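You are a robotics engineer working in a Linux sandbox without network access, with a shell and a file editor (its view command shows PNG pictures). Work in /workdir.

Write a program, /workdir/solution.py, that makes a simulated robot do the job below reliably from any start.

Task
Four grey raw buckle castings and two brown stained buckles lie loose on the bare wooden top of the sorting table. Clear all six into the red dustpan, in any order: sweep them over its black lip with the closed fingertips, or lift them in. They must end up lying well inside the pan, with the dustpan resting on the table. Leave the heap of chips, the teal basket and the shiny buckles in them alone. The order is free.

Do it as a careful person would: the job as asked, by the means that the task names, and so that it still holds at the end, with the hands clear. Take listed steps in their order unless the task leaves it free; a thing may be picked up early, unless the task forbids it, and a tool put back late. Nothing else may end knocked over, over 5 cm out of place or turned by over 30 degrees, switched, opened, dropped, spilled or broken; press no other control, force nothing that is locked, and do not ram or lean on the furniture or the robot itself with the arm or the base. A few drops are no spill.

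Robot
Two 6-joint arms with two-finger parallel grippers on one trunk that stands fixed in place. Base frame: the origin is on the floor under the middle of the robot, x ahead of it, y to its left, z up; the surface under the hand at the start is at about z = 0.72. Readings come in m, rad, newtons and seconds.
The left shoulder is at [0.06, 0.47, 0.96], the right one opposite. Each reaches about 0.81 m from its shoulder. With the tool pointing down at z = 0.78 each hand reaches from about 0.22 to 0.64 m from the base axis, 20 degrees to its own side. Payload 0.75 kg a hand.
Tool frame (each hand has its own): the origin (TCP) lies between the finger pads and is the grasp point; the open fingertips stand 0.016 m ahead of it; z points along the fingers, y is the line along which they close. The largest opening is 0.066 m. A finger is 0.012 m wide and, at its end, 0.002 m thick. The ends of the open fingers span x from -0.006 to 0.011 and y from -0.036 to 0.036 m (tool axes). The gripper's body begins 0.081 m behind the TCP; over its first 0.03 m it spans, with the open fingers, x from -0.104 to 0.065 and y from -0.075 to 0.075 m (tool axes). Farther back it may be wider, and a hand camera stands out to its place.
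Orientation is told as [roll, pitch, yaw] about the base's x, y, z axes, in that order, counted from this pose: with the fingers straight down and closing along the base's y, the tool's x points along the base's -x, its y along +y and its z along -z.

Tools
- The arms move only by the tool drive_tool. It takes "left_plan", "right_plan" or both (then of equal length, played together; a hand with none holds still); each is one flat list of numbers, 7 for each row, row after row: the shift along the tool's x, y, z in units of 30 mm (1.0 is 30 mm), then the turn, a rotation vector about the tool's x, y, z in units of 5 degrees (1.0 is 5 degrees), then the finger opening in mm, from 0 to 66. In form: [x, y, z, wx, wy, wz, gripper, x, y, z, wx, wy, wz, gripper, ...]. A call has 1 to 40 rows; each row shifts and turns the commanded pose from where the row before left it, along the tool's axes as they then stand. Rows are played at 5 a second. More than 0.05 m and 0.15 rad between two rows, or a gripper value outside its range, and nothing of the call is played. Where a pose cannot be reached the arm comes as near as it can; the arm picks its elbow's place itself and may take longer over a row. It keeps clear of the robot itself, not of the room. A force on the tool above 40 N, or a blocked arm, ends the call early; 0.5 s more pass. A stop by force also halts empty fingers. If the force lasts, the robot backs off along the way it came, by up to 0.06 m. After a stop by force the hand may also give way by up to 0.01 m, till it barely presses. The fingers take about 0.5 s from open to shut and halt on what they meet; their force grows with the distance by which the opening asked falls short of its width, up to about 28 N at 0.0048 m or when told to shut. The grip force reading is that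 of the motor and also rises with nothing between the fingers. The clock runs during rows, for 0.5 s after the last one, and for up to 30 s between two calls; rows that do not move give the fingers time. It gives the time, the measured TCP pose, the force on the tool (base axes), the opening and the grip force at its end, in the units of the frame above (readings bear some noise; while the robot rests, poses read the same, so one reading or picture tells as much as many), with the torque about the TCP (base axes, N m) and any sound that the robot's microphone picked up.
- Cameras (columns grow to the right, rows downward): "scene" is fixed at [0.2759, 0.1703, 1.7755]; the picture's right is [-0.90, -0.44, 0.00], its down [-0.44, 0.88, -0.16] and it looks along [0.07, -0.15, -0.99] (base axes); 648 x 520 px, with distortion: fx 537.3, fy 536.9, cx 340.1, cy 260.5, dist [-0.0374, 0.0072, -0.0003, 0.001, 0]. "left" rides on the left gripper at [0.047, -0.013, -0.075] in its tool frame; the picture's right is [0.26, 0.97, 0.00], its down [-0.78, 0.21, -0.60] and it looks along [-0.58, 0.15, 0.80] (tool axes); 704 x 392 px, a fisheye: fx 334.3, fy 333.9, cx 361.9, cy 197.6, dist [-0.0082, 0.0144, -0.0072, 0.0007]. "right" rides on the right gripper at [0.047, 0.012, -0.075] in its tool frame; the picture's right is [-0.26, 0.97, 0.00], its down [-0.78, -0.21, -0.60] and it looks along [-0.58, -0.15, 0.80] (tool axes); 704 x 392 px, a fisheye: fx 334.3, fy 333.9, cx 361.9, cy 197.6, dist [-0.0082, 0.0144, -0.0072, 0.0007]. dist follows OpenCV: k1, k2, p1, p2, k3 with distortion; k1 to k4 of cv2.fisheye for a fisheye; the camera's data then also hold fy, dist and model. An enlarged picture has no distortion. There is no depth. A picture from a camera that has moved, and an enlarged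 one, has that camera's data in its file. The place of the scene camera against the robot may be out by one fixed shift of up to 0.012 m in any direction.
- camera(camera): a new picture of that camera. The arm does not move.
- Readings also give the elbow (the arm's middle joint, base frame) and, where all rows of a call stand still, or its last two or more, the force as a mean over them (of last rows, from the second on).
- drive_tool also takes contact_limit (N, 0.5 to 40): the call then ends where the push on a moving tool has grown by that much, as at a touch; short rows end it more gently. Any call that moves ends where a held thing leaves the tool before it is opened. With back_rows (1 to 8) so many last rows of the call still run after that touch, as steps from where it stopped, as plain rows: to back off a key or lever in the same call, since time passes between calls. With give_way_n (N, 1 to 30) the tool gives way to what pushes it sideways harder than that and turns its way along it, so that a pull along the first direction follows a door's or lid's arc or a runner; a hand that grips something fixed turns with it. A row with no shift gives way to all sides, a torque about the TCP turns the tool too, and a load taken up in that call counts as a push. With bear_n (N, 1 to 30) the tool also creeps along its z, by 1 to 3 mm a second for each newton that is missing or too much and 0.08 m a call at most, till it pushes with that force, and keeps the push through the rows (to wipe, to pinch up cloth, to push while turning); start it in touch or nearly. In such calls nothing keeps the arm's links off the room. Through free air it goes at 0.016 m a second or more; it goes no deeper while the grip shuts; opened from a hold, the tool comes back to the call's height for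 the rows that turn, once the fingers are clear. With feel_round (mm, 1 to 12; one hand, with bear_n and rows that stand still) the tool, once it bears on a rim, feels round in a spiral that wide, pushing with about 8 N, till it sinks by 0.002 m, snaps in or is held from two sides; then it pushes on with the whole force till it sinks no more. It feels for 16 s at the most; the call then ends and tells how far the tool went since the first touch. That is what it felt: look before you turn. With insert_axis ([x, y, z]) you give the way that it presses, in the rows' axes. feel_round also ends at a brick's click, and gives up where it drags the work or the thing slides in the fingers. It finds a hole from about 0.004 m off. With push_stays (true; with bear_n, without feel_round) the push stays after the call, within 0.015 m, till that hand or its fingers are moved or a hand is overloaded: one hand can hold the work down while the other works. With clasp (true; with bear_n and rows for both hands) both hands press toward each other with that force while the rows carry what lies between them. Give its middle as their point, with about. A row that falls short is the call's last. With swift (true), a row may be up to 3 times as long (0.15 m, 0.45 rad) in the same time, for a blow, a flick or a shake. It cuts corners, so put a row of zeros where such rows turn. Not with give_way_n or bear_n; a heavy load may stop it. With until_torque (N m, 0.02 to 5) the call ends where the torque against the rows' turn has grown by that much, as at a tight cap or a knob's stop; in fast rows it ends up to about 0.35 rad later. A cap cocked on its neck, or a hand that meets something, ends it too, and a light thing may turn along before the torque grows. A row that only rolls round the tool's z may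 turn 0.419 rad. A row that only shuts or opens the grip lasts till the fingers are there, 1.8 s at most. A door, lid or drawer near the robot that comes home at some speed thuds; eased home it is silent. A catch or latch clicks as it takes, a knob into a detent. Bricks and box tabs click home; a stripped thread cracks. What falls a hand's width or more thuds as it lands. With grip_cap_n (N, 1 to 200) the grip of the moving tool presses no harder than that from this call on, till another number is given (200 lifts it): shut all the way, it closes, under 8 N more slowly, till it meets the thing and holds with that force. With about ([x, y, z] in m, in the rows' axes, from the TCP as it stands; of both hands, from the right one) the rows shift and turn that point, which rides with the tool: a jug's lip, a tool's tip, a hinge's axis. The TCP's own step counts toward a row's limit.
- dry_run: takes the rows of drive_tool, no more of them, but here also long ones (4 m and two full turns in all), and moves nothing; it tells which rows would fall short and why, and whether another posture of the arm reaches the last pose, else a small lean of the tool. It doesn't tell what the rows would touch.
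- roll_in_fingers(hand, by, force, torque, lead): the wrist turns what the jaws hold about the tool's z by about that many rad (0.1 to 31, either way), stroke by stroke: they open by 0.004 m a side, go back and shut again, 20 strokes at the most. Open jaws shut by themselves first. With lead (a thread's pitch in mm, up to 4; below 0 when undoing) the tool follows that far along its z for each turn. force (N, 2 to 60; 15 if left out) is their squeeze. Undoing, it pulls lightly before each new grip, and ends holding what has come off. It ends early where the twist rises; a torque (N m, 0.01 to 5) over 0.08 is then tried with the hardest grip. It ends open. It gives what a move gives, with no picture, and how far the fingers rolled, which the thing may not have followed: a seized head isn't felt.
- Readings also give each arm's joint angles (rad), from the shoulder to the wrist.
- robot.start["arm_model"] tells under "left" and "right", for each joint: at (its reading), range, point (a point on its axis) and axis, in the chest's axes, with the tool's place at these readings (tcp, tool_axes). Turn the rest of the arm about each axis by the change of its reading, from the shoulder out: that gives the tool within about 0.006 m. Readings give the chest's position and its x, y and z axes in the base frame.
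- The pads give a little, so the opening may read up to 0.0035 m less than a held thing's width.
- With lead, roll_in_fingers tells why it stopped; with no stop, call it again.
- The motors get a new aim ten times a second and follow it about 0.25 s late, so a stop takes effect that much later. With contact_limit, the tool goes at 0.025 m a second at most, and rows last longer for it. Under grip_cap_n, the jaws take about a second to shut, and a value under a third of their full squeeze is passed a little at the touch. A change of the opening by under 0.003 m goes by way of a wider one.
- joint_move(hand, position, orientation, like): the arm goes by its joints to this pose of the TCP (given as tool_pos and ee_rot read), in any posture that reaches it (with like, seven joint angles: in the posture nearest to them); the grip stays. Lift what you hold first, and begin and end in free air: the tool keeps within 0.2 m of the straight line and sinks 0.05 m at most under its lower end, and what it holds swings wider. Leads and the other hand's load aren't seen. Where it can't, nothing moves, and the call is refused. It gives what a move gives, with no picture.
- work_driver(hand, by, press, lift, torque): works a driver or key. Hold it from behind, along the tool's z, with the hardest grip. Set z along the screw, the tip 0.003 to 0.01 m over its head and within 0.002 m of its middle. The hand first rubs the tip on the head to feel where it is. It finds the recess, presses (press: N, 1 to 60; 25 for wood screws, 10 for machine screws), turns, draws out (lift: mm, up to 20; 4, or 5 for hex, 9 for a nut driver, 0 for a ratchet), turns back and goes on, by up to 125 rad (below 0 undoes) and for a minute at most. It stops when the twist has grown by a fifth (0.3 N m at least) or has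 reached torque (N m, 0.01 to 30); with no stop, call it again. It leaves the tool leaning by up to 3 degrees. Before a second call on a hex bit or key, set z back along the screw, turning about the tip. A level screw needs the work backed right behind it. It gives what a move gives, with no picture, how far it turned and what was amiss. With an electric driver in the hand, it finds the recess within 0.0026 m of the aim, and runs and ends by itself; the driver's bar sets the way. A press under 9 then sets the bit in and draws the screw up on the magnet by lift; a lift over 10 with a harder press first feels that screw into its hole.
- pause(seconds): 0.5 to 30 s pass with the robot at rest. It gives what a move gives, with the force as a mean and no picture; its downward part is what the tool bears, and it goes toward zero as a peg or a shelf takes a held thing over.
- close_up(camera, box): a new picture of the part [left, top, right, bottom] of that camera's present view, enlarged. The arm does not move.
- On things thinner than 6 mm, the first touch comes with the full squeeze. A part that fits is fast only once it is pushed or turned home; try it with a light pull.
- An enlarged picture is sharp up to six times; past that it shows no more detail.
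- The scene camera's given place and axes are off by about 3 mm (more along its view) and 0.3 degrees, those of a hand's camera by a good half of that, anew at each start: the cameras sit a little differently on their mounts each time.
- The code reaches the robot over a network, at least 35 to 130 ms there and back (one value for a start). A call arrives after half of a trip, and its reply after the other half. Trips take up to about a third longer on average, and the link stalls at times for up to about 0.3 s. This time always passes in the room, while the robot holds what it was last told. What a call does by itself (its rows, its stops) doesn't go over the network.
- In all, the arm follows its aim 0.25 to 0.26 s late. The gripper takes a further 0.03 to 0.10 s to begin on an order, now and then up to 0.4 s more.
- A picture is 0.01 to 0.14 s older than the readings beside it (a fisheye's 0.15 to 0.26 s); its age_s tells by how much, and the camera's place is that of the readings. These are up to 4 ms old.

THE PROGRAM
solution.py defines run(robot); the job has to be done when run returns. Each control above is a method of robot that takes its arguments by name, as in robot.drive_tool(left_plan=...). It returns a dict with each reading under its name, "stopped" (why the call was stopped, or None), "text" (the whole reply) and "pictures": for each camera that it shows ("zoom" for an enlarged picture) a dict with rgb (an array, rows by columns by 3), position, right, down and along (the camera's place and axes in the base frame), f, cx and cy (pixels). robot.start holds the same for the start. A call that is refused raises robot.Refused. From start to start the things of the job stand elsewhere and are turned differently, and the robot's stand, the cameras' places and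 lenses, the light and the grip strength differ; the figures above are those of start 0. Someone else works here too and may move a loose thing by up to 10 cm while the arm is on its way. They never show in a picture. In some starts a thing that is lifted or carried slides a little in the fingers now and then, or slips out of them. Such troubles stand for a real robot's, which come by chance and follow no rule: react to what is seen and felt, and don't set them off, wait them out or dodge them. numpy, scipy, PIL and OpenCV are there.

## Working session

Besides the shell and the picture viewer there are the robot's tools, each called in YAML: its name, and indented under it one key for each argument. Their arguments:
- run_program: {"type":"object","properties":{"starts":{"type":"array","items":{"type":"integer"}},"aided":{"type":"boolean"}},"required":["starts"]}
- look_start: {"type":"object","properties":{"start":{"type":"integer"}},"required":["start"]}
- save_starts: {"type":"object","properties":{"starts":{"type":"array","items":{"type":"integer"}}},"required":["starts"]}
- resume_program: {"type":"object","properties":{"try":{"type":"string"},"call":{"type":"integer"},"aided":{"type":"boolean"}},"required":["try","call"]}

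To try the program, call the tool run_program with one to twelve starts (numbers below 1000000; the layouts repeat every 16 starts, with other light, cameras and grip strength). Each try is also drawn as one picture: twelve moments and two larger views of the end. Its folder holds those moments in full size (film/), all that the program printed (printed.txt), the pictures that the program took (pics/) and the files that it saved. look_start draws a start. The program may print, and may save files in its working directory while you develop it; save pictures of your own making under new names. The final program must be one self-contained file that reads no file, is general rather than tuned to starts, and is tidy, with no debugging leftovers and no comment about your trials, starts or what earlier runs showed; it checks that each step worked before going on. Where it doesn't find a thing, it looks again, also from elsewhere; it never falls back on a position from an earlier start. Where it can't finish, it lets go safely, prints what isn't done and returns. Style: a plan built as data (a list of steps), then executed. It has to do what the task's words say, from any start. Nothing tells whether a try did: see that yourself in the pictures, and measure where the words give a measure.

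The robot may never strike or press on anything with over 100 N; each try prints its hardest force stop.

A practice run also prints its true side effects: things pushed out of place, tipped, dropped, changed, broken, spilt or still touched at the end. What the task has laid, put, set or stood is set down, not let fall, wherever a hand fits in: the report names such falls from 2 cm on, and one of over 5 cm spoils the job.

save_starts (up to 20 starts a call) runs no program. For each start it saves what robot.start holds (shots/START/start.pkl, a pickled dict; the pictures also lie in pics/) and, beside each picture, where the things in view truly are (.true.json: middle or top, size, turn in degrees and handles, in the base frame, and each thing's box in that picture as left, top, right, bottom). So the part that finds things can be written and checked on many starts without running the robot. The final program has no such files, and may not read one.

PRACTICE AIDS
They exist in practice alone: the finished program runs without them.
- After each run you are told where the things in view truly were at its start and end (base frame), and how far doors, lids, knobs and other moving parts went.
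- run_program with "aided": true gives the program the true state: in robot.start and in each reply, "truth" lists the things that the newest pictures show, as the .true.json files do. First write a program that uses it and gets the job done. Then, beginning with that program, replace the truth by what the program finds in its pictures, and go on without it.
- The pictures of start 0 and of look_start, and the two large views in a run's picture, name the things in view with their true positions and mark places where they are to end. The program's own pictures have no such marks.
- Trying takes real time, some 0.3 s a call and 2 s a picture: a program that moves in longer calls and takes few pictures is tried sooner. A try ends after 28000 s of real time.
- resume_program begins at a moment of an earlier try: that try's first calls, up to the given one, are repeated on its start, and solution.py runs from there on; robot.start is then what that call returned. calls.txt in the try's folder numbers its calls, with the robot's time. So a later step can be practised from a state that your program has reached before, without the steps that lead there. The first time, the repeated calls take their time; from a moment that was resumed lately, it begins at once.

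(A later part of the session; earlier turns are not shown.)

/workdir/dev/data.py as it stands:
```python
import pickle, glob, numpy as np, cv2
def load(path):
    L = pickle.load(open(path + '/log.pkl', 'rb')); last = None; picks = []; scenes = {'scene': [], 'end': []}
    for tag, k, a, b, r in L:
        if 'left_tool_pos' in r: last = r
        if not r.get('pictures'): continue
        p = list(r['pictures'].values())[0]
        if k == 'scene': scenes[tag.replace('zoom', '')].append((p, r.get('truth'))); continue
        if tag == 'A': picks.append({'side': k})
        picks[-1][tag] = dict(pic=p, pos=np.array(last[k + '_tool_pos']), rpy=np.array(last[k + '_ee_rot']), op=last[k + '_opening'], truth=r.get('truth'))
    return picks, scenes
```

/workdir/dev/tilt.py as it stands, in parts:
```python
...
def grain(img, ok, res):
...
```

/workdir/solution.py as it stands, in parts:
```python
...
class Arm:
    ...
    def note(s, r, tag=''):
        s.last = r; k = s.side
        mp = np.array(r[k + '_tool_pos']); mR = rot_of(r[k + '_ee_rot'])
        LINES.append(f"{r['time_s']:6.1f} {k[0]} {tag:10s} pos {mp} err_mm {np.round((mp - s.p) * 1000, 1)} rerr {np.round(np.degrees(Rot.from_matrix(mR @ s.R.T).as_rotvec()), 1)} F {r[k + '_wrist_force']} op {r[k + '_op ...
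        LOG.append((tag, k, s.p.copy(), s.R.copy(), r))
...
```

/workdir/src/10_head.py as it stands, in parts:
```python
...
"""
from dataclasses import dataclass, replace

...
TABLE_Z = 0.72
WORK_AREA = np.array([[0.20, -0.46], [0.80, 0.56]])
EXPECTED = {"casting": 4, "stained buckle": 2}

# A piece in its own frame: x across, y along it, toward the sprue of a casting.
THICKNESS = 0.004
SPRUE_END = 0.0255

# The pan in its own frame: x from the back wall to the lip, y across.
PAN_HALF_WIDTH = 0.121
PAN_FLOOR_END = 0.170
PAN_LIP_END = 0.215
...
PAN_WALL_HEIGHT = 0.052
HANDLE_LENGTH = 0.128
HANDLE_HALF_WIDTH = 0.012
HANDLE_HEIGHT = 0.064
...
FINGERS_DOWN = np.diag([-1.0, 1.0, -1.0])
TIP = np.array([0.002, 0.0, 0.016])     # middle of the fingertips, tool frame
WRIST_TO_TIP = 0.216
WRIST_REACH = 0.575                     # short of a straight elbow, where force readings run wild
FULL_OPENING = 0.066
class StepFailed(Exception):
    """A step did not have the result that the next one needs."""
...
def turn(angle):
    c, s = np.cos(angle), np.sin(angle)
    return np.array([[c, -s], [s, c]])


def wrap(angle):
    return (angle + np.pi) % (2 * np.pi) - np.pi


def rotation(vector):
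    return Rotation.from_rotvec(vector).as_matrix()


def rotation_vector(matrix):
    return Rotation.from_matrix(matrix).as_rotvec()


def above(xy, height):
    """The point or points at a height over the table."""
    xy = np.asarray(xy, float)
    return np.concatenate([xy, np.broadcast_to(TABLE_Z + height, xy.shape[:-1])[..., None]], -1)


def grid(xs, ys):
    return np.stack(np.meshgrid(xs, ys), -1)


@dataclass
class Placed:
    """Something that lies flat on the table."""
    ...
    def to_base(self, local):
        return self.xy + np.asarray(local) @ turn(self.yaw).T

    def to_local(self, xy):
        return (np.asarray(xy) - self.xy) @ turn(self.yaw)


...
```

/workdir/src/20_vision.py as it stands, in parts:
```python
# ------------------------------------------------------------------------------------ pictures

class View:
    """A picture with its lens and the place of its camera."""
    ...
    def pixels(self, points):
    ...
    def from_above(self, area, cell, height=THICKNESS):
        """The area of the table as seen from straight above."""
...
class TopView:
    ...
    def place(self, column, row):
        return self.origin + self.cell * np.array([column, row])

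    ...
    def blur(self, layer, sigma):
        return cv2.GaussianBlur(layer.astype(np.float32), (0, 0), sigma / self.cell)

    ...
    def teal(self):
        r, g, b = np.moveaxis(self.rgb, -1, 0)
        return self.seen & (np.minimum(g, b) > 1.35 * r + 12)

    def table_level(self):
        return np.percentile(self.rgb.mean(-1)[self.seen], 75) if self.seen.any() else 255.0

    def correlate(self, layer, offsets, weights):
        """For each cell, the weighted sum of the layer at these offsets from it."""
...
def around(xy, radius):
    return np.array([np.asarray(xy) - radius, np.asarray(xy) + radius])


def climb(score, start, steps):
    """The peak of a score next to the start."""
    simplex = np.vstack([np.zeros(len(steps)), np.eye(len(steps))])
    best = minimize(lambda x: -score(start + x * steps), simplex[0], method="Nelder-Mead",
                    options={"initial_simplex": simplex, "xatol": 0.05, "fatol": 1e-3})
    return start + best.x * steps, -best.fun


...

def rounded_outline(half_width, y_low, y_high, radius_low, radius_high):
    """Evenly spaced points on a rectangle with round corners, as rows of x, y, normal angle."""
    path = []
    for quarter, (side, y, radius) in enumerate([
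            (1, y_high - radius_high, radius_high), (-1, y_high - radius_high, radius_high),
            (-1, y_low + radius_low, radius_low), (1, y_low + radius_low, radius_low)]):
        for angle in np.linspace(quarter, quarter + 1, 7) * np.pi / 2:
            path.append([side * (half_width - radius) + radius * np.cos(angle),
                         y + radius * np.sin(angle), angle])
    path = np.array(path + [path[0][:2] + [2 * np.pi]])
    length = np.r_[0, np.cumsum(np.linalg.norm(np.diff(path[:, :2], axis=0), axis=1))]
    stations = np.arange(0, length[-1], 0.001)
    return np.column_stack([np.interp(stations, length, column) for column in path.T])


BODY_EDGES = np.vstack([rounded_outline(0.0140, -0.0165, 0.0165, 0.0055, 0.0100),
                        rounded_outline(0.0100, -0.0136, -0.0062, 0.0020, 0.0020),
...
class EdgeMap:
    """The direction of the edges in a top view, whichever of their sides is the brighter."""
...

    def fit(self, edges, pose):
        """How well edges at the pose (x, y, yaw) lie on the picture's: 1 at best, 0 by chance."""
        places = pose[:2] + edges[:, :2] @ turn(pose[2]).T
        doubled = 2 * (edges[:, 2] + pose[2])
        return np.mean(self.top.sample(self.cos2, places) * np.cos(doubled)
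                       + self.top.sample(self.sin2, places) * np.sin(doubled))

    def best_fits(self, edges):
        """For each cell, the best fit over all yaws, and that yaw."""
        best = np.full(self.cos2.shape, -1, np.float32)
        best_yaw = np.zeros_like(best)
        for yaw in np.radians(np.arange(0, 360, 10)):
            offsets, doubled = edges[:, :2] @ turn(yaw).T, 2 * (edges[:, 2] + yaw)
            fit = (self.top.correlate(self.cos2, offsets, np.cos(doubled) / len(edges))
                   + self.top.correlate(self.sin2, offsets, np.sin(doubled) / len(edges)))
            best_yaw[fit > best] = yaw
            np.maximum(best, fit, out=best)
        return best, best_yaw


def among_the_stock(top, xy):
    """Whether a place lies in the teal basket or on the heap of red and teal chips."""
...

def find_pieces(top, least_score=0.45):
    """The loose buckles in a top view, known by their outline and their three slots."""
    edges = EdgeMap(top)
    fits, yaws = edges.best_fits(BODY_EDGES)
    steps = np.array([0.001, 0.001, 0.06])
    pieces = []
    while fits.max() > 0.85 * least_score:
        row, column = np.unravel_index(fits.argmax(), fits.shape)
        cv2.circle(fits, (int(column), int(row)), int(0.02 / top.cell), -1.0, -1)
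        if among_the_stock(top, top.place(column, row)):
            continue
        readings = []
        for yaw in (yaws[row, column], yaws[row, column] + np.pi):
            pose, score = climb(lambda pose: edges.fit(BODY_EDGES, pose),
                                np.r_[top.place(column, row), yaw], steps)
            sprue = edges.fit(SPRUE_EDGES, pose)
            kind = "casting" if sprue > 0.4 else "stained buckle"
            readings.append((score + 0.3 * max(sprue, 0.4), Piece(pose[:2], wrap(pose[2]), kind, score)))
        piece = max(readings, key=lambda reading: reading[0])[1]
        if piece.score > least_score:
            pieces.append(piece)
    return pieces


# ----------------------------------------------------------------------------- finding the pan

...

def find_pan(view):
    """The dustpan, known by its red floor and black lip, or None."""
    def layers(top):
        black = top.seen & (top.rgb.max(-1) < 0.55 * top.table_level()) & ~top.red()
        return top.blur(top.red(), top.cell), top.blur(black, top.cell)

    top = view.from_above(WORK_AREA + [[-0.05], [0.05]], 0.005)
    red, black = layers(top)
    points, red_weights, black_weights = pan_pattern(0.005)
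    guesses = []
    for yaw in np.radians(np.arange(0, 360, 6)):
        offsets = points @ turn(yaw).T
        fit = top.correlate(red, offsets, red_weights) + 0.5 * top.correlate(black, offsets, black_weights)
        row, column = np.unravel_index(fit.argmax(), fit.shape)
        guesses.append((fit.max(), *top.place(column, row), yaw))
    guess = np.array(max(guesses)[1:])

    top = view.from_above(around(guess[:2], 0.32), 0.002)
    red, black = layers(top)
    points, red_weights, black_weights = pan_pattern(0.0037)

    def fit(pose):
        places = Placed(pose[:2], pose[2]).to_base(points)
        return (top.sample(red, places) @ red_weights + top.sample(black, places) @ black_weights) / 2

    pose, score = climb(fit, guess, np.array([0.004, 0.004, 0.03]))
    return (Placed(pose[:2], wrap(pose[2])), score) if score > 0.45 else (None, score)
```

```bash
cd /workdir; python3 - <<'EOF'
import re
h = open('src/10_head.py').read()
h = h.replace('EXPECTED = {"casting": 4, "stained buckle": 2}\n', 'PIECE_COUNT = 6\n')
h = h.replace('''# A piece in its own frame: x across, y along it, toward the sprue of a casting.
THICKNESS = 0.004
SPRUE_END = 0.0255
''', '''# A piece in its own frame: x across, y along it. Half sizes take in a casting's fins and sprue.
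THICKNESS = 0.004
PIECE_HALF_WIDTH = 0.016
PIECE_HALF_LENGTH = 0.0255
''')
h = h[:h.index('@dataclass\nclass Piece')]
h = h.replace('from dataclasses import dataclass, replace', 'from dataclasses import dataclass, field, replace')
open('src/10_head.py', 'w').write(h)
v = open('src/20_vision.py').read()
v = re.sub(r'SPRUE_EDGES = .*?\]\)\n\n', '\n', v, flags=re.S)
a = v.index('def find_pieces'); b = v.index('# ----------------------------------------------------------------------------- finding the pan')
v = v[:a] + '''def find_pieces(top, least_score=0.5):
    """The loose buckles in a top view, known by their outline and three slots; best first."""
    edges = EdgeMap(top)
    fits, yaws = edges.best_fits()
    steps = np.array([0.001, 0.001, 0.06])
    found = []
    while fits.max() > 0.85 * least_score:
        row, column = np.unravel_index(fits.argmax(), fits.shape)
        xy, yaw = top.place(column, row), yaws[row, column]
        cv2.circle(fits, (int(column), int(row)), int(0.024 / top.cell), -1.0, -1)
        if among_the_stock(top, xy):
            continue
        pose, score = max((climb(edges.fit, np.r_[xy, yaw + flip], steps) for flip in (0, np.pi)),
                          key=lambda peak: peak[1])
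        if score > least_score:
            found.append((score, Placed(pose[:2], wrap(pose[2]))))
    return [piece for _, piece in sorted(found, key=lambda entry: -entry[0])]


''' + v[b:]
v = v.replace('''    def fit(self, edges, pose):
        """How well edges at the pose (x, y, yaw) lie on the picture's: 1 at best, 0 by chance."""
        places = pose[:2] + edges[:, :2] @ turn(pose[2]).T
        doubled = 2 * (edges[:, 2] + pose[2])''', '''    def fit(self, pose):
        """How well a buckle at the pose (x, y, yaw) fits the edges: 1 at best, 0 by chance."""
        places = pose[:2] + BUCKLE_EDGES[:, :2] @ turn(pose[2]).T
        doubled = 2 * (BUCKLE_EDGES[:, 2] + pose[2])''')
v = v.replace('def best_fits(self, edges):', 'def best_fits(self):')
v = v.replace('''offsets, doubled = edges[:, :2] @ turn(yaw).T, 2 * (edges[:, 2] + yaw)
            fit = (self.top.correlate(self.cos2, offsets, np.cos(doubled) / len(edges))
                   + self.top.correlate(self.sin2, offsets, np.sin(doubled) / len(edges)))''', '''offsets, doubled = BUCKLE_EDGES[:, :2] @ turn(yaw).T, 2 * (BUCKLE_EDGES[:, 2] + yaw)
            fit = (self.top.correlate(self.cos2, offsets, np.cos(doubled))
                   + self.top.correlate(self.sin2, offsets, np.sin(doubled))) / len(offsets)''')
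v = v.replace('BODY_EDGES = np.vstack([', 'BUCKLE_EDGES = np.vstack([').replace('                        rounded_outline', '                          rounded_outline')
v = v.replace('return (Placed(pose[:2], wrap(pose[2])), score) if score > 0.45 else (None, score)', 'return Placed(pose[:2], wrap(pose[2])) if score > least_score else None')
v = v.replace('def find_pan(view):', 'def find_pan(view, least_score=0.55):')
v = v.replace('''@dataclass
class TopView:''', '''class HandView(View):
    """A hand camera's picture, whose place is set right for the hand's skew against its readings."""

    def __init__(self, picture, tcp, skew):
        super().__init__(picture)
        self.tcp, self.read_position, self.read_axes = tcp, self.position, self.axes
        self.correct(skew)

    def correct(self, skew, shift=0.0):
        self.position = self.tcp + shift + skew @ (self.read_position - self.tcp)
        self.axes = skew @ self.read_axes

    def rays_to(self, places):
        return (above(places, 0) - self.position) @ self.axes

    def places_of(self, rays):
        rays = rays @ self.axes.T
        return self.position[:2] + rays[:, :2] * (TABLE_Z - self.position[2]) / rays[:, 2:]


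@dataclass
class TopView:''')
v += '''# ----------------------------------------------------------- measuring the hand's true attitude

def wood_grain(top):
    """The fine pattern of the bare table, and where the table is bare."""
    grey = top.rgb.mean(-1)
    bare = (top.seen & (grey > 0.5 * top.table_level()) & ~top.teal()
            & (top.rgb.min(-1) > 0.55 * top.rgb.max(-1)))
    bare = cv2.erode(bare.astype(np.uint8), np.ones((7, 7), np.uint8))
    fine, coarse = (top.blur(np.log(grey + 10) * bare, sigma) / (top.blur(bare, sigma) + 1e-4)
                    for sigma in (0.0006, 0.004))
    return np.clip((fine - coarse) * bare, -0.04, 0.04), bare


def match_grain(first, second, area, reach, cell=0.0006, half=18):
    """Rays of two views to the same patches of grain, and how sharply each pair is fixed."""
    tops = [view.from_above(area, cell, height=0) for view in (first, second)]
    (grain, bare), (other_grain, other_bare) = map(wood_grain, tops)
    usable = cv2.blur((bare & other_bare).astype(np.float32), (2 * half + 1,) * 2) > 0.97
    reach = int(reach / cell)
    wide = half + reach
    here, there, weights = [], [], []
    for row in range(wide, grain.shape[0] - wide, half):
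        for column in range(wide, grain.shape[1] - wide, half):
            patch = grain[row - half:row + half + 1, column - half:column + half + 1]
            if not usable[row, column] or patch.std() < 0.001:
                continue
            window = other_grain[row - wide:row + wide + 1, column - wide:column + wide + 1]
            fits = cv2.matchTemplate(window, patch, cv2.TM_CCOEFF_NORMED)
            j, i = np.unravel_index(fits.argmax(), fits.shape)
            if fits[j, i] < 0.55 or not (0 < i < 2 * reach and 0 < j < 2 * reach):
                continue
            peak = fits[j - 1:j + 2, i - 1:i + 2].astype(float)
            slope = np.array([peak[1, 2] - peak[1, 0], peak[2, 1] - peak[0, 1]]) / 2
            twist = (peak[2, 2] + peak[0, 0] - peak[2, 0] - peak[0, 2]) / 4
            bend = -np.array([[peak[1] @ [1, -2, 1], twist], [twist, peak[:, 1] @ [1, -2, 1]]])
            if np.linalg.eigvalsh(bend)[0] < 1e-3:
                continue
            dx, dy = np.clip(np.linalg.solve(bend, slope), -1, 1) + [i - reach, j - reach]
            here.append(tops[0].place(column, row))
            there.append(tops[0].place(column + dx, row + dy))
            weights.append(4 / cell * np.linalg.cholesky(bend / (1.03 - peak[1, 1])).T)
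    return (first.rays_to(np.reshape(here, (-1, 2))), second.rays_to(np.reshape(there, (-1, 2))),
            np.array(weights))


def measure_skew(first, second, area, known_skew):
    """The turn from the hand's read attitude to its true one, or None if the grain doesn't tell.

    Two pictures from different places agree about the flat table only under the right skew.
    The unknowns: the skew, the height's error, and how turn and place erred anew in between.
    """
    spread = np.array([0.05] * 3 + [0.001] + [0.015] * 3 + [0.0015] * 3)

    def apply(x):
        skew = rotation(x[:3]) @ known_skew
        first.correct(skew, [0, 0, x[3]])
        skew = rotation(x[4:7]) @ skew
        second.correct(skew, x[7:] + [0, 0, x[3]])
        return skew

    def gaps(x):
        apply(x)
        return np.einsum("nij,nj->ni", weights, first.places_of(rays) - second.places_of(other_rays))

    x = np.zeros(len(spread))
    for reach, tolerances in ((0.010, (8, 8, 3, 3, 1.5)), (0.004, (2, 1.5, 1.5))):
        apply(x)
        rays, other_rays, weights = match_grain(first, second, area, reach)
        if len(rays) < 15:
            return None
        for tolerance in tolerances:
            trust = 1 / (1 + (gaps(x) ** 2).sum(1, keepdims=True) / tolerance ** 2)
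            fit = least_squares(lambda x: np.r_[(trust * gaps(x)).ravel(), x / spread], x,
                                x_scale=spread, method="lm")
            x = fit.x
    agreeing = np.linalg.norm(gaps(x), axis=1) < 2
    tilt_doubt = np.sqrt(np.diag(np.linalg.inv(fit.jac.T @ fit.jac))[:2].max())
    return apply(x) if agreeing.mean() > 0.6 and tilt_doubt < np.radians(0.8) else None


'''
open('src/20_vision.py', 'w').write(v)
EOF
cat > src/30_hand.py <<'EOF'
# ------------------------------------------------------------------------------------ the hand

@dataclass
class Pose:
    """The fingertips over a place: level with each other, and leaning toward the heading."""
    xy: np.ndarray
    heading: float = 0.0
    lean: float = 0.0

    @property
    def axes(self):
        return rotation([0, 0, self.heading]) @ rotation([0, -self.lean, 0]) @ FINGERS_DOWN

    @property
    def forward(self):
        return turn(self.heading)[:, 0]

    @property
    def sideways(self):
        return turn(self.heading)[:, 1]

    def shifted(self, shift):
        return replace(self, xy=self.xy + shift)


class Hand:
    """One arm: keeps track of its commanded pose and makes up for its soft, sticky joints."""

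    SINKING_LAG = 0.006     # the tool stays this far over its command on the way down
    RISING_LAG = 0.018      # and up to this far under it on the way up

    def __init__(self, robot, side):
        self.robot, self.side = robot, side
        self.shoulder = np.add(robot.start["arm_model"][side]["point"][1], robot.start["chest position"])
        self.skew = np.eye(3)
        self.opening_asked = FULL_OPENING
        self.read(robot.start)
        self.aim_where_it_is()

    def read(self, reply):
        self.tcp = np.array(reply[self.side + "_tool_pos"])
        self.read_axes = Rotation.from_euler("xyz", reply[self.side + "_ee_rot"]).as_matrix() @ FINGERS_DOWN
        self.opening = reply[self.side + "_opening"]
        self.upward_force = reply[self.side + "_wrist_force"][2]

    def aim_where_it_is(self):
        self.aim_tcp, self.aim_axes = self.tcp, self.read_axes
        self.aim_heading = self.pose.heading

    @property
    def axes(self):
        return self.skew @ self.read_axes

    @property
    def tip(self):
        return self.tcp + self.axes @ TIP

    @property
    def height(self):
        return self.tip[2] - TABLE_Z

    @property
    def pose(self):
        xy, axes = self.tip[:2], self.axes
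        heading = self.unwound(xy, np.arctan2(-axes[0, 1], axes[1, 1]))
        return Pose(xy, heading, np.arcsin(-axes[2, 0]))

    @property
    def holds_something(self):
        return self.opening_asked == 0 and self.opening > 0.001

    def bearing(self, xy):
        dx, dy = xy - self.shoulder[:2]
        return np.arctan2(dy, dx)

    def unwound(self, xy, heading):
        """The heading as the wrist gets to it, within half a turn of pointing away from the shoulder."""
        return self.bearing(xy) + wrap(heading - self.bearing(xy))

    def reaches(self, pose):
        wrist = above(pose.xy, 0.05) - WRIST_TO_TIP * pose.axes[:, 2]
        return np.linalg.norm(wrist - self.shoulder) < WRIST_REACH

    def upright_at(self, xy):
        """The pose over a place with the least lean that reaches it."""
        poses = [Pose(xy, self.bearing(xy), lean) for lean in np.radians(np.arange(0, 45, 2))]
        return next(filter(self.reaches, poses), poses[-1])

    def drive(self, tcp, axes, heading, speed, rest_rows=0):
        """Move the command along a straight line."""
        spin = heading - self.aim_heading
        tilt = rotation_vector(rotation([0, 0, -spin]) @ axes @ self.aim_axes.T)
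        way = tcp - self.aim_tcp
        count = int(np.clip(np.ceil(max(5 * np.linalg.norm(way) / speed,
                                        (abs(spin) + np.linalg.norm(tilt)) / 0.13)), 1, 40 - rest_rows))
        rows, before = [], self.aim_axes
        for part in np.arange(1, count + 1) / count:
            after = rotation([0, 0, part * spin]) @ rotation(part * tilt) @ self.aim_axes
            rows.append([*(way / count) @ before / 0.03, *rotation_vector(before.T @ after) / np.radians(5)])
            before = after
        rows += [[0] * 6] * rest_rows
        plan = [float(value) for row in rows for value in [*row, 1000 * self.opening_asked]]
        reply = self.robot.drive_tool(**{self.side + "_plan": plan})
        self.read(reply)
        self.aim_tcp, self.aim_axes, self.aim_heading = tcp, axes, heading
        if reply["stopped"]:
            self.aim_where_it_is()
            raise StepFailed(reply["stopped"])

    def move(self, pose, height, speed=0.22, rest_rows=0):
        self.drive(above(pose.xy, height) - pose.axes @ TIP, self.skew.T @ pose.axes, pose.heading,
                   speed, rest_rows)

    def move_up(self, step, speed=0.1):
        self.drive(self.aim_tcp + [0, 0, step], self.aim_axes, self.aim_heading, speed)

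    def rise_to(self, height):
        """Go straight up till the fingertips are at least so high."""
        if self.height < height:
            self.move_up(max(0.0, TABLE_Z + height + self.RISING_LAG - (self.aim_tcp + self.axes @ TIP)[2]))
        if self.height < height - 0.003:
            self.move_up(height - self.height + 0.003)

    def sink_toward(self, pose, height, rest_rows=0):
        """Go down to a height, adding to the command what the tool is still off the pose."""
        tcp = above(pose.xy, height - self.SINKING_LAG) - pose.axes @ TIP
        tcp[:2] += np.clip(self.aim_tcp - self.tcp, -0.012, 0.012)[:2]
        lag = np.clip(rotation_vector(self.aim_axes @ self.read_axes.T), -0.03, 0.03)
        self.drive(tcp, rotation(lag) @ self.skew.T @ pose.axes, pose.heading, 0.06, rest_rows)

    def feel_down(self, lowest):
        """Go down in small steps till the tool rests on something, then ease the push.

        Friction alone can hold the arm for a step, so a stall counts only with a rise in force
        or when it lasts.
        """
        step, stalls, free_force = 0.003, 0, self.upward_force
        while self.height > lowest:
            height = self.height
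            self.move_up(-step)
            if height - self.height > 0.4 * step:
                stalls, free_force = 0, min(self.upward_force, max(free_force, 4.0) + 1.0)
                continue
            stalls += 1
            if self.upward_force - max(free_force, 4.0) > (4.0, 1.5, 1.5, 1.5, 1.5, -np.inf)[stalls - 1]:
                self.move_up(step)
                return
        raise StepFailed("the fingers felt nothing under them")

    def set_opening(self, opening):
        self.opening_asked = min(opening, FULL_OPENING)
        self.move_up(0.0)

    def look(self):
        picture = self.robot.camera(camera=self.side)["pictures"][self.side]
        return HandView(picture, self.tcp, self.skew)


# ------------------------------------------------------------------------- choosing where to go

def pan_obstacles(pan):
    """Points on the pan's walls and handle, from their top edges down."""
    across = np.linspace(-PAN_HALF_WIDTH, PAN_HALF_WIDTH, 41)
    tops = [(0, y, PAN_WALL_HEIGHT) for y in across]
    tops += [(x, side * PAN_HALF_WIDTH, np.interp(x, [0.03, PAN_LIP_END], [PAN_WALL_HEIGHT, 0.006]))
             for x in np.linspace(0, PAN_LIP_END, 37) for side in (-1, 1)]
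    tops += [(x, side * HANDLE_HALF_WIDTH, HANDLE_HEIGHT)
             for x in np.linspace(-HANDLE_LENGTH, 0.005, 23) for side in (-1, 0, 1)]
    tops = np.array(tops)
    return np.vstack([above(pan.to_base(tops[:, :2]), part * tops[:, 2]) for part in (1, 0.65, 0.3)])


def piece_obstacles(pieces):
    spots = grid(np.linspace(-1, 1, 5) * PIECE_HALF_WIDTH, np.linspace(-1, 1, 7) * 0.02).reshape(-1, 2)
    return np.reshape([above(piece.to_base(spots), THICKNESS) for piece in pieces], (-1, 3))


def clearance(pose, opening, obstacles):
    """The gap between obstacles and the hand, with its fingertips on the table."""
    x, y, z = ((obstacles - above(pose.xy, 0)) @ pose.axes).T
    back = np.maximum(-z, 0)
    fingers = np.max([z, np.abs(x) - 0.006 - 0.15 * back,
                      np.abs(y) - opening / 2 - 0.002 - 0.45 * back], 0)
    body = np.max([z + 0.085, x - 0.065, -x - 0.105, np.abs(y) - 0.075], 0)
    return np.minimum(fingers, body).min()


@dataclass
class Grasp:
    pose: Pose
    opening: float
    cost: float


def choose_grasp(hand, piece, obstacles):
    """The best way for a hand to pinch a piece: upright, square on its sides, clear of all else."""
    options = []
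    for quarter in range(4):
        lengthwise = quarter % 2 == 0
        span = 2 * (PIECE_HALF_LENGTH if lengthwise else PIECE_HALF_WIDTH)
        for askew in np.radians([0, -12, 12]):
            heading = hand.unwound(piece.xy, piece.yaw + quarter * np.pi / 2 + askew)
            wrist_turn = abs(heading - hand.bearing(piece.xy))
            for lean in np.radians(np.arange(0, 41, 4)):
                pose = Pose(piece.xy, heading, lean)
                if wrist_turn > 2.4 or not hand.reaches(pose):
                    continue
                for play in (0.020, 0.010):
                    opening = min(span + play, FULL_OPENING)
                    cramped = max(0.0, 0.010 - clearance(pose, opening, obstacles))
                    cost = (lean + 0.3 * lengthwise + abs(askew) + 0.1 * wrist_turn
                            - 10 * play + 100 * cramped)
                    options.append(Grasp(pose, opening, cost))
    return min(options, key=lambda grasp: grasp.cost, default=None)


def well_inside(pan, piece):
    x, y = pan.to_local(piece.xy)
    return 0 < x < PAN_FLOOR_END - 0.035 and abs(y) < PAN_HALF_WIDTH


def choose_spot(pan, taken, hand, other_hand):
    """A free spot about the middle of the pan's floor, toward this hand and away from the other."""
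    local = grid(np.arange(0.05, 0.111, 0.005), np.arange(-0.06, 0.061, 0.005)).reshape(-1, 2)
    spots = pan.to_base(local)
    cost = (np.linalg.norm(spots - hand.shoulder[:2], axis=1)
            - 0.5 * np.linalg.norm(spots - other_hand.shoulder[:2], axis=1))
    for spot in taken:
        cost += 20 * np.maximum(0, 0.054 - np.linalg.norm(local - spot, axis=1))
    return spots[cost.argmin()]


def choose_route(pan, start, goal):
    """Legs (place, height) from start to goal: straight, or through the pan's mouth if that is lower."""
    obstacles = pan_obstacles(pan)

    def height(a, b):
        way = np.linspace(a, b, 40)
        near = np.linalg.norm(obstacles[:, None, :2] - way, axis=-1).min(1) < 0.035
        return max(0.016, obstacles[near, 2].max(initial=0) - TABLE_Z + 0.012)

    mouth = pan.to_base([PAN_LIP_END + 0.03, pan.to_local(goal)[1]])
    routes = [[(goal, height(start, goal))], [(mouth, height(start, mouth)), (goal, height(mouth, goal))]]
    return min(routes, key=lambda legs: max(height for _, height in legs) + 0.004 * len(legs))


EOF
cat > src/40_job.py <<'EOF'
# ------------------------------------------------------------------------------------- the job

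PARKING = {"left": np.array([0.25, 0.64]), "right": np.array([0.25, -0.64])}
LOOKOUTS = {"left": [(0.28, 0.42), (0.46, 0.42), (0.46, 0.18), (0.28, 0.16)],
            "right": [(0.28, -0.30), (0.46, -0.28), (0.44, -0.08), (0.28, -0.08)]}
PARKING_HEIGHT = 0.28
LOOKOUT_HEIGHT = 0.16
TRAVEL_HEIGHT = 0.11
FIRM_LEAN = np.radians(9)       # with more lean only the fingers' corners hold a piece
MAX_PLANS = 14


@dataclass
class Errand:
    """One piece and the hand that deals with it, with what the steps learn on the way."""
    hand: Hand
    piece: Placed
    grasp: Grasp = None
    width: float = 0.0


@dataclass
class Step:
    action: str
    subject: object


@dataclass
class Job:
    robot: object
    hands: list
    pan: Placed = None
    loose: list = field(default_factory=list)       # pieces still to clear
    taken: list = field(default_factory=list)       # spots in the pan's frame where pieces lie
    scene_errors: list = field(default_factory=list)

    # ---- looking

    @property
    def scene_error(self):
        """How far the hands have found things from where the scene camera shows them."""
        return np.median(self.scene_errors, axis=0) if self.scene_errors else np.zeros(2)

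    def scene_view(self, box=None):
        if box is None:
            view = View(self.robot.camera(camera="scene")["pictures"]["scene"])
        else:
            view = View(self.robot.close_up(camera="scene", box=box)["pictures"]["zoom"])
        view.position[:2] += self.scene_error
        return view

    def survey(self):
        """Find the pan and the pieces with the scene camera, enlarged tile by tile."""
        whole = self.scene_view()
        self.pan = find_pan(whole)
        top = whole.from_above(WORK_AREA, 0.0008)
        size = np.array(whole.picture["rgb"].shape[1::-1])
        spots = whole.pixels(above(grid(*np.linspace(*WORK_AREA, 30).T).reshape(-1, 2), 0))
        low, high = np.clip(spots.min(0), 0, size), np.clip(spots.max(0), 0, size)
        tile = (high - low) / 3
        for corner in low + tile * grid(range(3), range(3)).reshape(-1, 2):
            if ((spots > corner) & (spots < corner + tile)).all(1).sum() > 8:
                box = np.r_[np.maximum(corner - 4, 0), np.minimum(corner + tile + 4, size)]
                part = self.scene_view([int(edge) for edge in box]).from_above(WORK_AREA, top.cell)
                top.rgb[part.seen] = part.rgb[part.seen]
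        self.loose, self.taken = [], []
        self.note_pieces(find_pieces(top))

    def note_pieces(self, pieces):
        if self.pan is None:
            return
        for piece in pieces:
            known = [other.xy for other in self.loose] + [self.pan.to_base(spot) for spot in self.taken]
            if len(known) >= PIECE_COUNT or any(np.linalg.norm(piece.xy - xy) < 0.024 for xy in known):
                continue
            if well_inside(self.pan, piece):
                self.taken.append(self.pan.to_local(piece.xy))
            else:
                self.loose.append(piece)

    def look_out(self, lookout):
        """Search a part of the table with a hand's camera."""
        hand, xy = lookout
        if self.pan is not None and len(self.loose) + len(self.taken) >= PIECE_COUNT:
            return
        hand.move(Pose(xy), LOOKOUT_HEIGHT, rest_rows=2)
        view = hand.look()
        self.pan = self.pan or find_pan(view)
        self.note_pieces(find_pieces(view.from_above(around(xy + [0.12, 0], 0.2), 0.0008)))

    def find_again(self, errand, view, within):
        """Take the piece's place from a hand's picture."""
        pieces = find_pieces(view.from_above(around(errand.piece.xy, within + 0.03), 0.0005))
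        distances = [np.linalg.norm(piece.xy - errand.piece.xy) for piece in pieces]
        if min(distances, default=np.inf) > within:
            raise StepFailed("the piece is no longer where it was seen")
        piece = pieces[np.argmin(distances)]
        shift, spin = piece.xy - errand.piece.xy, wrap(2 * (piece.yaw - errand.piece.yaw)) / 2
        errand.piece.xy, errand.piece.yaw = piece.xy, piece.yaw
        errand.grasp.pose = replace(errand.grasp.pose, xy=piece.xy, heading=errand.grasp.pose.heading + spin)
        return shift, spin

    # ---- planning

    def best_grasp(self, hand, piece):
        others = [other for other in self.loose if other is not piece]
        others += [Placed(self.pan.to_base(spot), 0.0) for spot in self.taken]
        return choose_grasp(hand, piece, np.vstack([pan_obstacles(self.pan), piece_obstacles(others)]))

    def plan_search(self):
        steps = []
        for hand in self.hands:
            steps += [Step("look_out", (hand, np.array(xy))) for xy in LOOKOUTS[hand.side]]
            steps.append(Step("park", hand))
        return steps

    def plan_clearing(self):
        """The steps that bring all loose pieces in, one hand at a time, the easiest piece first."""
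        errands = []
        for piece in self.loose:
            options = [Errand(hand, piece, self.best_grasp(hand, piece)) for hand in self.hands]
            options = [errand for errand in options if errand.grasp]
            if options:
                errands.append(min(options, key=lambda errand: errand.grasp.cost + np.linalg.norm(
                    piece.xy - errand.hand.shoulder[:2])))
        pick = ["approach", "straddle", "pinch"]
        put_down = ["set_down", "release"]
        steps = []
        for hand in self.hands:
            own = sorted((errand for errand in errands if errand.hand is hand),
                         key=lambda errand: errand.grasp.cost)
            for errand in own:
                actions = pick + ["carry"] + put_down
                if errand.grasp.pose.lean > FIRM_LEAN:
                    actions = pick + ["draw_nearer"] + put_down + actions
                steps += [Step(action, errand) for action in actions]
            if own:
                steps.append(Step("park", hand))
        return steps

    def execute(self, plan):
        """Run the steps in turn; after a failure, leave the hands empty and out of the way."""
        for step in plan:
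            try:
                getattr(self, step.action)(step.subject)
            except (StepFailed, self.robot.Refused) as failure:
                print(f"{step.action}: {failure}")
                self.recover(step.subject)
                return

    def recover(self, subject):
        steps = [Step("park", hand) for hand in self.hands]
        if isinstance(subject, Errand):
            steps = [Step(action, subject) for action in ("put_back", "release")] + steps
        for step in steps:
            for _ in range(2):
                try:
                    getattr(self, step.action)(step.subject)
                    break
                except (StepFailed, self.robot.Refused) as failure:
                    print(f"{step.action}: {failure}")

    # ---- the steps

    def park(self, hand):
        if np.linalg.norm(hand.tip - above(PARKING[hand.side], PARKING_HEIGHT)) < 0.04:
            return
        hand.rise_to(TRAVEL_HEIGHT)
        hand.opening_asked = FULL_OPENING
        hand.move(Pose(PARKING[hand.side]), PARKING_HEIGHT)

    def approach(self, errand):
        """Look at the piece from two places: that tells where it lies and how the hand truly stands."""
        hand, piece = errand.hand, errand.piece
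        errand.grasp = self.best_grasp(hand, piece) or errand.grasp
        pose = errand.grasp.pose
        inward = np.sign(pose.sideways @ (hand.shoulder[:2] - pose.xy)) or 1
        aside = pose.shifted(0.035 * inward * pose.sideways)
        hand.opening_asked = FULL_OPENING
        hand.move(aside, TRAVEL_HEIGHT + 0.01)
        hand.move(aside, 0.085, speed=0.1, rest_rows=1)
        first = hand.look()
        hand.move(pose, 0.078, speed=0.07, rest_rows=1)
        second = hand.look()
        skew = measure_skew(first, second, around(pose.xy + 0.05 * pose.forward, 0.15), hand.skew)
        if skew is not None:
            hand.skew = skew
        second.correct(hand.skew)
        shift, spin = self.find_again(errand, second, within=0.035)
        self.scene_errors.append(self.scene_error + shift)

    def straddle(self, errand):
        """Put the open fingertips on the table on either side of the piece."""
        hand, grasp = errand.hand, errand.grasp
        hand.opening_asked = grasp.opening
        hand.move(grasp.pose, 0.04, speed=0.08)
        for _ in range(3):
            hand.sink_toward(grasp.pose, 0.026, rest_rows=1)
            self.find_again(errand, hand.look(), within=0.015)
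            hand.sink_toward(grasp.pose, 0.016)
            hand.sink_toward(grasp.pose, 0.009)
            hand.feel_down(lowest=-0.012)
            self.find_again(errand, hand.look(), within=0.015)
            along, across = (errand.piece.xy - hand.tip[:2]) @ turn(grasp.pose.heading)
            if abs(along) < 0.005 and abs(across) < 0.007:
                return
            hand.rise_to(0.04)
        raise StepFailed("the fingers did not come down beside the piece")

    def pinch(self, errand):
        hand = errand.hand
        hand.set_opening(0.0)
        errand.width = hand.opening
        if not 0.024 < errand.width < 0.046:
            raise StepFailed("the fingers did not close on the piece's sides")

    def check_hold(self, hand):
        if not hand.holds_something:
            raise StepFailed("the piece has left the fingers")

    def draw_nearer(self, errand):
        """Bring a piece that needs a leaning hand to where an upright one can take it."""
        hand, pose = errand.hand, errand.grasp.pose
        options = []
        for distance in np.arange(0.04, 0.13, 0.02):
            for direction in pose.heading + np.radians([180, 150, 210]):
                moved = Placed(pose.xy + turn(direction) @ [distance, 0], errand.piece.yaw)
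                self.loose.remove(errand.piece)
                grasp = self.best_grasp(hand, moved)
                self.loose.append(errand.piece)
                if grasp:
                    options.append((grasp.cost + distance, moved.xy))
        errand.piece.xy = min(options, key=lambda option: option[0])[1]
        hand.rise_to(0.006)
        hand.move(replace(pose, xy=errand.piece.xy), 0.022, speed=0.08)
        self.check_hold(hand)

    def carry(self, errand):
        """Carry the piece over a free spot in the pan, no higher than the way needs."""
        hand = errand.hand
        hand.rise_to(0.016)
        self.check_hold(hand)
        self.pan = find_pan(self.scene_view()) or self.pan
        other_hand = next(other for other in self.hands if other is not hand)
        goal = hand.upright_at(choose_spot(self.pan, self.taken, hand, other_hand))
        for xy, height in choose_route(self.pan, hand.tip[:2], goal.xy):
            hand.rise_to(height)
            hand.move(replace(hand.upright_at(xy), heading=goal.heading), height + hand.RISING_LAG, speed=0.12)
            self.check_hold(hand)
        self.loose = [piece for piece in self.loose if piece is not errand.piece]
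        self.taken.append(self.pan.to_local(goal.xy))

    def set_down(self, errand):
        """Lower the piece till it rests; one that has turned in the fingers hangs lower."""
        hand = errand.hand
        turned = abs(hand.opening - errand.width) > 0.0015
        start = 0.036 if turned else 0.018
        if hand.height > start:
            hand.sink_toward(hand.pose, start)
        hand.feel_down(lowest=-0.012)

    def release(self, errand):
        """Open a little and rise; a piece that stands on its edge is tipped over first."""
        hand = errand.hand
        on_edge = hand.holds_something and hand.opening < 0.012
        hand.set_opening(hand.opening + 0.010)
        if on_edge:
            sideways = hand.pose.sideways
            sideways *= np.sign(sideways @ (self.pan.to_base([PAN_FLOOR_END / 2, 0]) - hand.tip[:2])) or 1
            hand.drive(hand.aim_tcp + np.r_[0.03 * sideways, 0.008], hand.aim_axes, hand.aim_heading, 0.04)
        hand.rise_to(TRAVEL_HEIGHT)

    def put_back(self, errand):
        """Return a piece that is still in the fingers to where it was taken from."""
        hand = errand.hand
        if not hand.holds_something:
            return
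        if np.linalg.norm(hand.tip[:2] - errand.grasp.pose.xy) > 0.02:
            hand.rise_to(HANDLE_HEIGHT + 0.02)
            hand.move(errand.grasp.pose, TRAVEL_HEIGHT, speed=0.12)
        self.set_down(errand)


def run(robot):
    job = Job(robot, [Hand(robot, side) for side in ("left", "right")])
    job.execute([Step("park", hand) for hand in job.hands])
    for plans_left in range(MAX_PLANS, -1, -1):
        job.survey()
        if not job.loose and len(job.taken) < PIECE_COUNT:
            job.execute(job.plan_search())
        plan = job.plan_clearing()
        if not plan or not plans_left:
            break
        job.execute(plan)
    if job.pan is None:
        print("Not done: the dustpan was not found.")
    elif len(job.taken) < PIECE_COUNT:
        print(f"Not done: {len(job.taken)} of {PIECE_COUNT} pieces are seen well inside the pan, "
              f"{len(job.loose)} outside it.")
    else:
        print("Done: all six pieces lie well inside the dustpan.")
EOF
sed -i 's/^@dataclass\nclass Placed/XX/' src/10_head.py; python3 - <<'EOF'
h = open('/workdir/src/10_head.py').read().replace('@dataclass\nclass Placed', '@dataclass(eq=False)\nclass Placed'); open('/workdir/src/10_head.py', 'w').write(h)
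EOF
cat > dev/trace.py <<'EOF'


# ---- development tracing (not part of the final program)
import pickle as _pickle, time as _time
np.set_printoptions(precision=4, suppress=True, linewidth=200)
_LINES, _PICS = [], []
def _log(s): _LINES.append(s)
_drive = Hand.drive
def _traced_drive(self, tcp, axes, heading, speed, rest_rows=0):
    try: _drive(self, tcp, axes, heading, speed, rest_rows)
    finally:
        p = self.pose; r = self._reply
        _log(f"{r['time_s']:6.1f} {self.side[0]} tip {p.xy[0]*1000:.1f} {p.xy[1]*1000:.1f} h {self.height*1000:.1f} hd {np.degrees(p.heading):.0f} ln {np.degrees(p.lean):.1f} roll {np.degrees(self.axes[2,1]):.1f} lag {' '.join('%.1f' % v for v in (self.tcp - tcp) * 1000)} F {r[self.side + '_wrist_force']} op {self.opening*1000:.1f} {r['stopped'] or ''}")
Hand.drive = _traced_drive
_read = Hand.read
def _traced_read(self, reply): self._reply = reply; _read(self, reply)
Hand.read = _traced_read
_skew = measure_skew
def measure_skew(*a):
    s = _skew(*a); _log('   skew ' + ('NONE' if s is None else str(np.degrees(rotation_vector(s)).round(2)))); return s
_find_pan = find_pan
def find_pan(*a, **k):
    p = _find_pan(*a, **k); _log('   pan ' + ('NONE' if p is None else f'{p.to_base([0.0435, 0])} {np.degrees(p.yaw):.1f}')); return p
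_find_pieces = find_pieces
def find_pieces(top, *a, **k):
    ps = _find_pieces(top, *a, **k); e = EdgeMap(top)
    _log('   pieces ' + '; '.join(f'{p.xy[0]*1000:.1f} {p.xy[1]*1000:.1f} {np.degrees(p.yaw):.0f}d s={e.fit(np.r_[p.xy, p.yaw]):.2f}' for p in ps)); return ps
def _wrap_step(name):
    f = getattr(Job, name)
    def g(self, subject):
        _log(f'-- {name}' + (f' {subject.piece.xy} hd {np.degrees(subject.grasp.pose.heading):.0f} ln {np.degrees(subject.grasp.pose.lean):.0f} op {subject.grasp.opening:.3f} cost {subject.grasp.cost:.2f}' if isinstance(subject, Errand) and name in ('approach', 'pinch') else ''))
        try: f(self, subject)
        except Exception as e: _log(f'!! {name}: {e}'); raise
    setattr(Job, name, g)
for _n in [n for n in ('park', 'approach', 'straddle', 'pinch', 'draw_nearer', 'carry', 'set_down', 'release', 'put_back', 'look_out', 'check_spot') if hasattr(Job, n)]: _wrap_step(_n)
_run = run
def run(robot):
    try: _run(robot)
    finally: open('trace.txt', 'w').write('\n'.join(_LINES) + '\n')
EOF
cat > build.sh <<'EOF'
#!/bin/sh
cd /workdir; cat src/10_head.py src/20_vision.py src/30_hand.py src/40_job.py > dev/vis.py
cat dev/vis.py "$@" > solution.py; python3 -m py_compile solution.py
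EOF
chmod +x build.sh; ./build.sh dev/trace.py
cat > dev/t_skew.py <<'EOF'
import sys; sys.path.insert(0, '/workdir/dev')
from vis import *
from data import load
np.set_printoptions(precision=2, suppress=True)
for run in sys.argv[1:]:
    P, S = load(run); out = []
    for pk in P:
        a, b = (HandView(pk[t]['pic'], pk[t]['pos'], np.eye(3)) for t in 'AB')
        Rt = Rotation.from_euler('xyz', pk['B']['rpy']).as_matrix()
        s = measure_skew(a, b, around(pk['B']['pos'][:2] + 0.05 * Rt[:2, 0], 0.15), np.eye(3))
        out.append('None' if s is None else str(np.degrees(rotation_vector(s))))
    print(run, *out)
EOF
python3 dev/t_skew.py runs/003_start0 runs/003_start1 runs/003_start3 runs/003_start6
```

```text
runs/003_start0 [-1.32  0.93  2.27] [-1.66  0.5   1.54] [-1.77  0.96  1.22] [-2.03  0.85  1.02] [-1.85 -2.17 -0.68] [-1.34 -2.15 -0.61]
runs/003_start1 [ 0.87 -0.14  0.89] [ 1.11 -0.59  0.86] [ 1.36 -0.55  1.54] [ 0.56 -0.47  1.1 ] [-0.46  0.6   1.8 ] [-0.51  0.38  1.7 ]
runs/003_start3 [0.1  1.12 1.19] [-0.03  1.23  1.28] [0.53 1.53 1.36] [0.27 1.41 1.44] [-2.98 -0.73  3.76] [-2.42 -1.15  4.09]
runs/003_start6 [-0.89  1.27 -0.68] [-0.91  1.75 -0.56] [-1.23  1.53 -0.61] [-1.26  1.51 -1.15] [-0.15 -2.36 -0.65] [ 0.16 -2.18 -0.27]
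```

```bash
cd /workdir; sed -i 's/\[0.015\] \* 3 + \[0.0015\] \* 3/[0.015] * 3 + [0.0008] * 3/' src/20_vision.py; ./build.sh dev/trace.py; wc -l solution.py
```

```text
995 solution.py
```

run_program:
  starts: [0,1,3]

```text
start 0: the program ran to its end; ended at 446 s after 432 calls; force stops 2, the hardest at 47 N; side effects: none; picture: runs/004_start0/film.png
truly, at the start (base frame, m): raw buckle casting middle [0.452, 0.216, 0.722], turned -165.0 degrees; dustpan middle [0.38, -0.008, 0.752], turned 90.0 degrees; raw buckle casting middle [0.499, 0.342, 0.722], turned 61.0 degrees; raw buckle casting middle [0.596, 0.158, 0.722], turned -80.0 degrees; raw buckle casting middle [0.636, 0.265, 0.722], turned -53.0 degrees; stained buckle middle [0.44, -0.16, 0.722], turned 90.0 degrees; stained buckle middle [0.32, -0.16, 0.722], turned 90.0 degrees; buckle middle [0.694, 0.551, 0.744], turned -135.0 degrees
truly, at the end (base frame, m): raw buckle casting middle [0.353, -0.063, 0.725], turned 25.0 degrees; dustpan middle [0.347, -0.041, 0.752], turned 87.0 degrees; raw buckle casting middle [0.272, -0.059, 0.725], turned 68.0 degrees; raw buckle casting middle [0.416, -0.054, 0.725], turned -156.0 degrees; raw buckle casting middle [0.319, -0.066, 0.725], turned -132.0 degrees; stained buckle middle [0.387, -0.068, 0.725], turned 38.0 degrees; stained buckle middle [0.302, -0.007, 0.726], turned 152.0 degrees
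carry: stopped in row 5 (right hand): the held thing left the tool; the commanded pose is now the measured one
carry: stopped in row 14 (right hand): the held thing left the tool; the commanded pose is now the measured one
pinch: stopped in row 1 (left hand): the force on the tool passed its limit at 40 N (the readings are from after the stop); the commanded pose is now the measured one
straddle: stopped in row 1 (right hand): the force on the tool passed its limit at 47 N (the readings are from after the stop); the commanded pose is now the measured one
Done: all six pieces lie well inside the dustpan.

start 1: the program ran to its end; ended at 375 s after 384 calls; force stops 0; side effects: none; picture: runs/004_start1/film.png
truly, at the start (base frame, m): raw buckle casting middle [0.41, 0.381, 0.722], turned -51.0 degrees; dustpan middle [0.43, -0.008, 0.752], turned 90.0 degrees; raw buckle casting middle [0.414, 0.255, 0.722], turned 36.0 degrees; raw buckle casting middle [0.544, 0.213, 0.722], turned 20.0 degrees; raw buckle casting middle [0.677, 0.276, 0.722], turned -112.0 degrees; stained buckle middle [0.49, -0.16, 0.722], turned 90.0 degrees; stained buckle middle [0.37, -0.16, 0.722], turned 90.0 degrees; buckle middle [0.744, 0.552, 0.744], turned -135.0 degrees
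truly, at the end (base frame, m): raw buckle casting middle [0.44, 0.053, 0.726], turned 42.0 degrees; dustpan middle [0.432, -0.007, 0.752], turned 90.0 degrees; raw buckle casting middle [0.37, 0.063, 0.726], turned 38.0 degrees; raw buckle casting middle [0.488, 0.06, 0.726], turned -133.0 degrees; raw buckle casting middle [0.677, 0.276, 0.722], turned -112.0 degrees; stained buckle middle [0.49, -0.16, 0.722], turned 90.0 degrees; stained buckle middle [0.37, -0.16, 0.722], turned 90.0 degrees
carry: stopped in row 4 (left hand): the held thing left the tool; the commanded pose is now the measured one
carry: stopped in row 12 (left hand): the held thing left the tool; the commanded pose is now the measured one
approach: the piece is no longer where it was seen
approach: the piece is no longer where it was seen
approach: the piece is no longer where it was seen
approach: the piece is no longer where it was seen
approach: the piece is no longer where it was seen
approach: the piece is no longer where it was seen
approach: the piece is no longer where it was seen
approach: the piece is no longer where it was seen
approach: the piece is no longer where it was seen
approach: the piece is no longer where it was seen
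approach: the piece is no longer where it was seen
approach: the piece is no longer where it was seen
Not done: 3 of 6 pieces are seen well inside the pan, 3 outside it.

start 3: the program ran to its end; ended at 251 s after 242 calls; force stops 0; side effects: none; picture: runs/004_start3/film.png
truly, at the start (base frame, m): raw buckle casting middle [0.406, 0.296, 0.722], turned -13.0 degrees; dustpan middle [0.38, -0.058, 0.752], turned 90.0 degrees; raw buckle casting middle [0.469, 0.309, 0.722], turned -16.0 degrees; raw buckle casting middle [0.543, 0.094, 0.722], turned -16.0 degrees; raw buckle casting middle [0.496, 0.181, 0.722], turned 167.0 degrees; stained buckle middle [0.44, -0.21, 0.722], turned 90.0 degrees; stained buckle middle [0.32, -0.21, 0.722], turned 90.0 degrees
truly, at the end (base frame, m): raw buckle casting middle [0.36, 0.005, 0.726], turned 36.0 degrees; dustpan middle [0.366, -0.063, 0.752], turned 93.0 degrees; raw buckle casting middle [0.409, 0.001, 0.726], turned 40.0 degrees; raw buckle casting middle [0.324, -0.055, 0.726], turned 25.0 degrees; raw buckle casting middle [0.31, -0.001, 0.726], turned -149.0 degrees; stained buckle middle [0.376, -0.067, 0.725], turned 142.0 degrees; stained buckle middle [0.416, -0.063, 0.725], turned 139.0 degrees
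Done: all six pieces lie well inside the dustpan.
```

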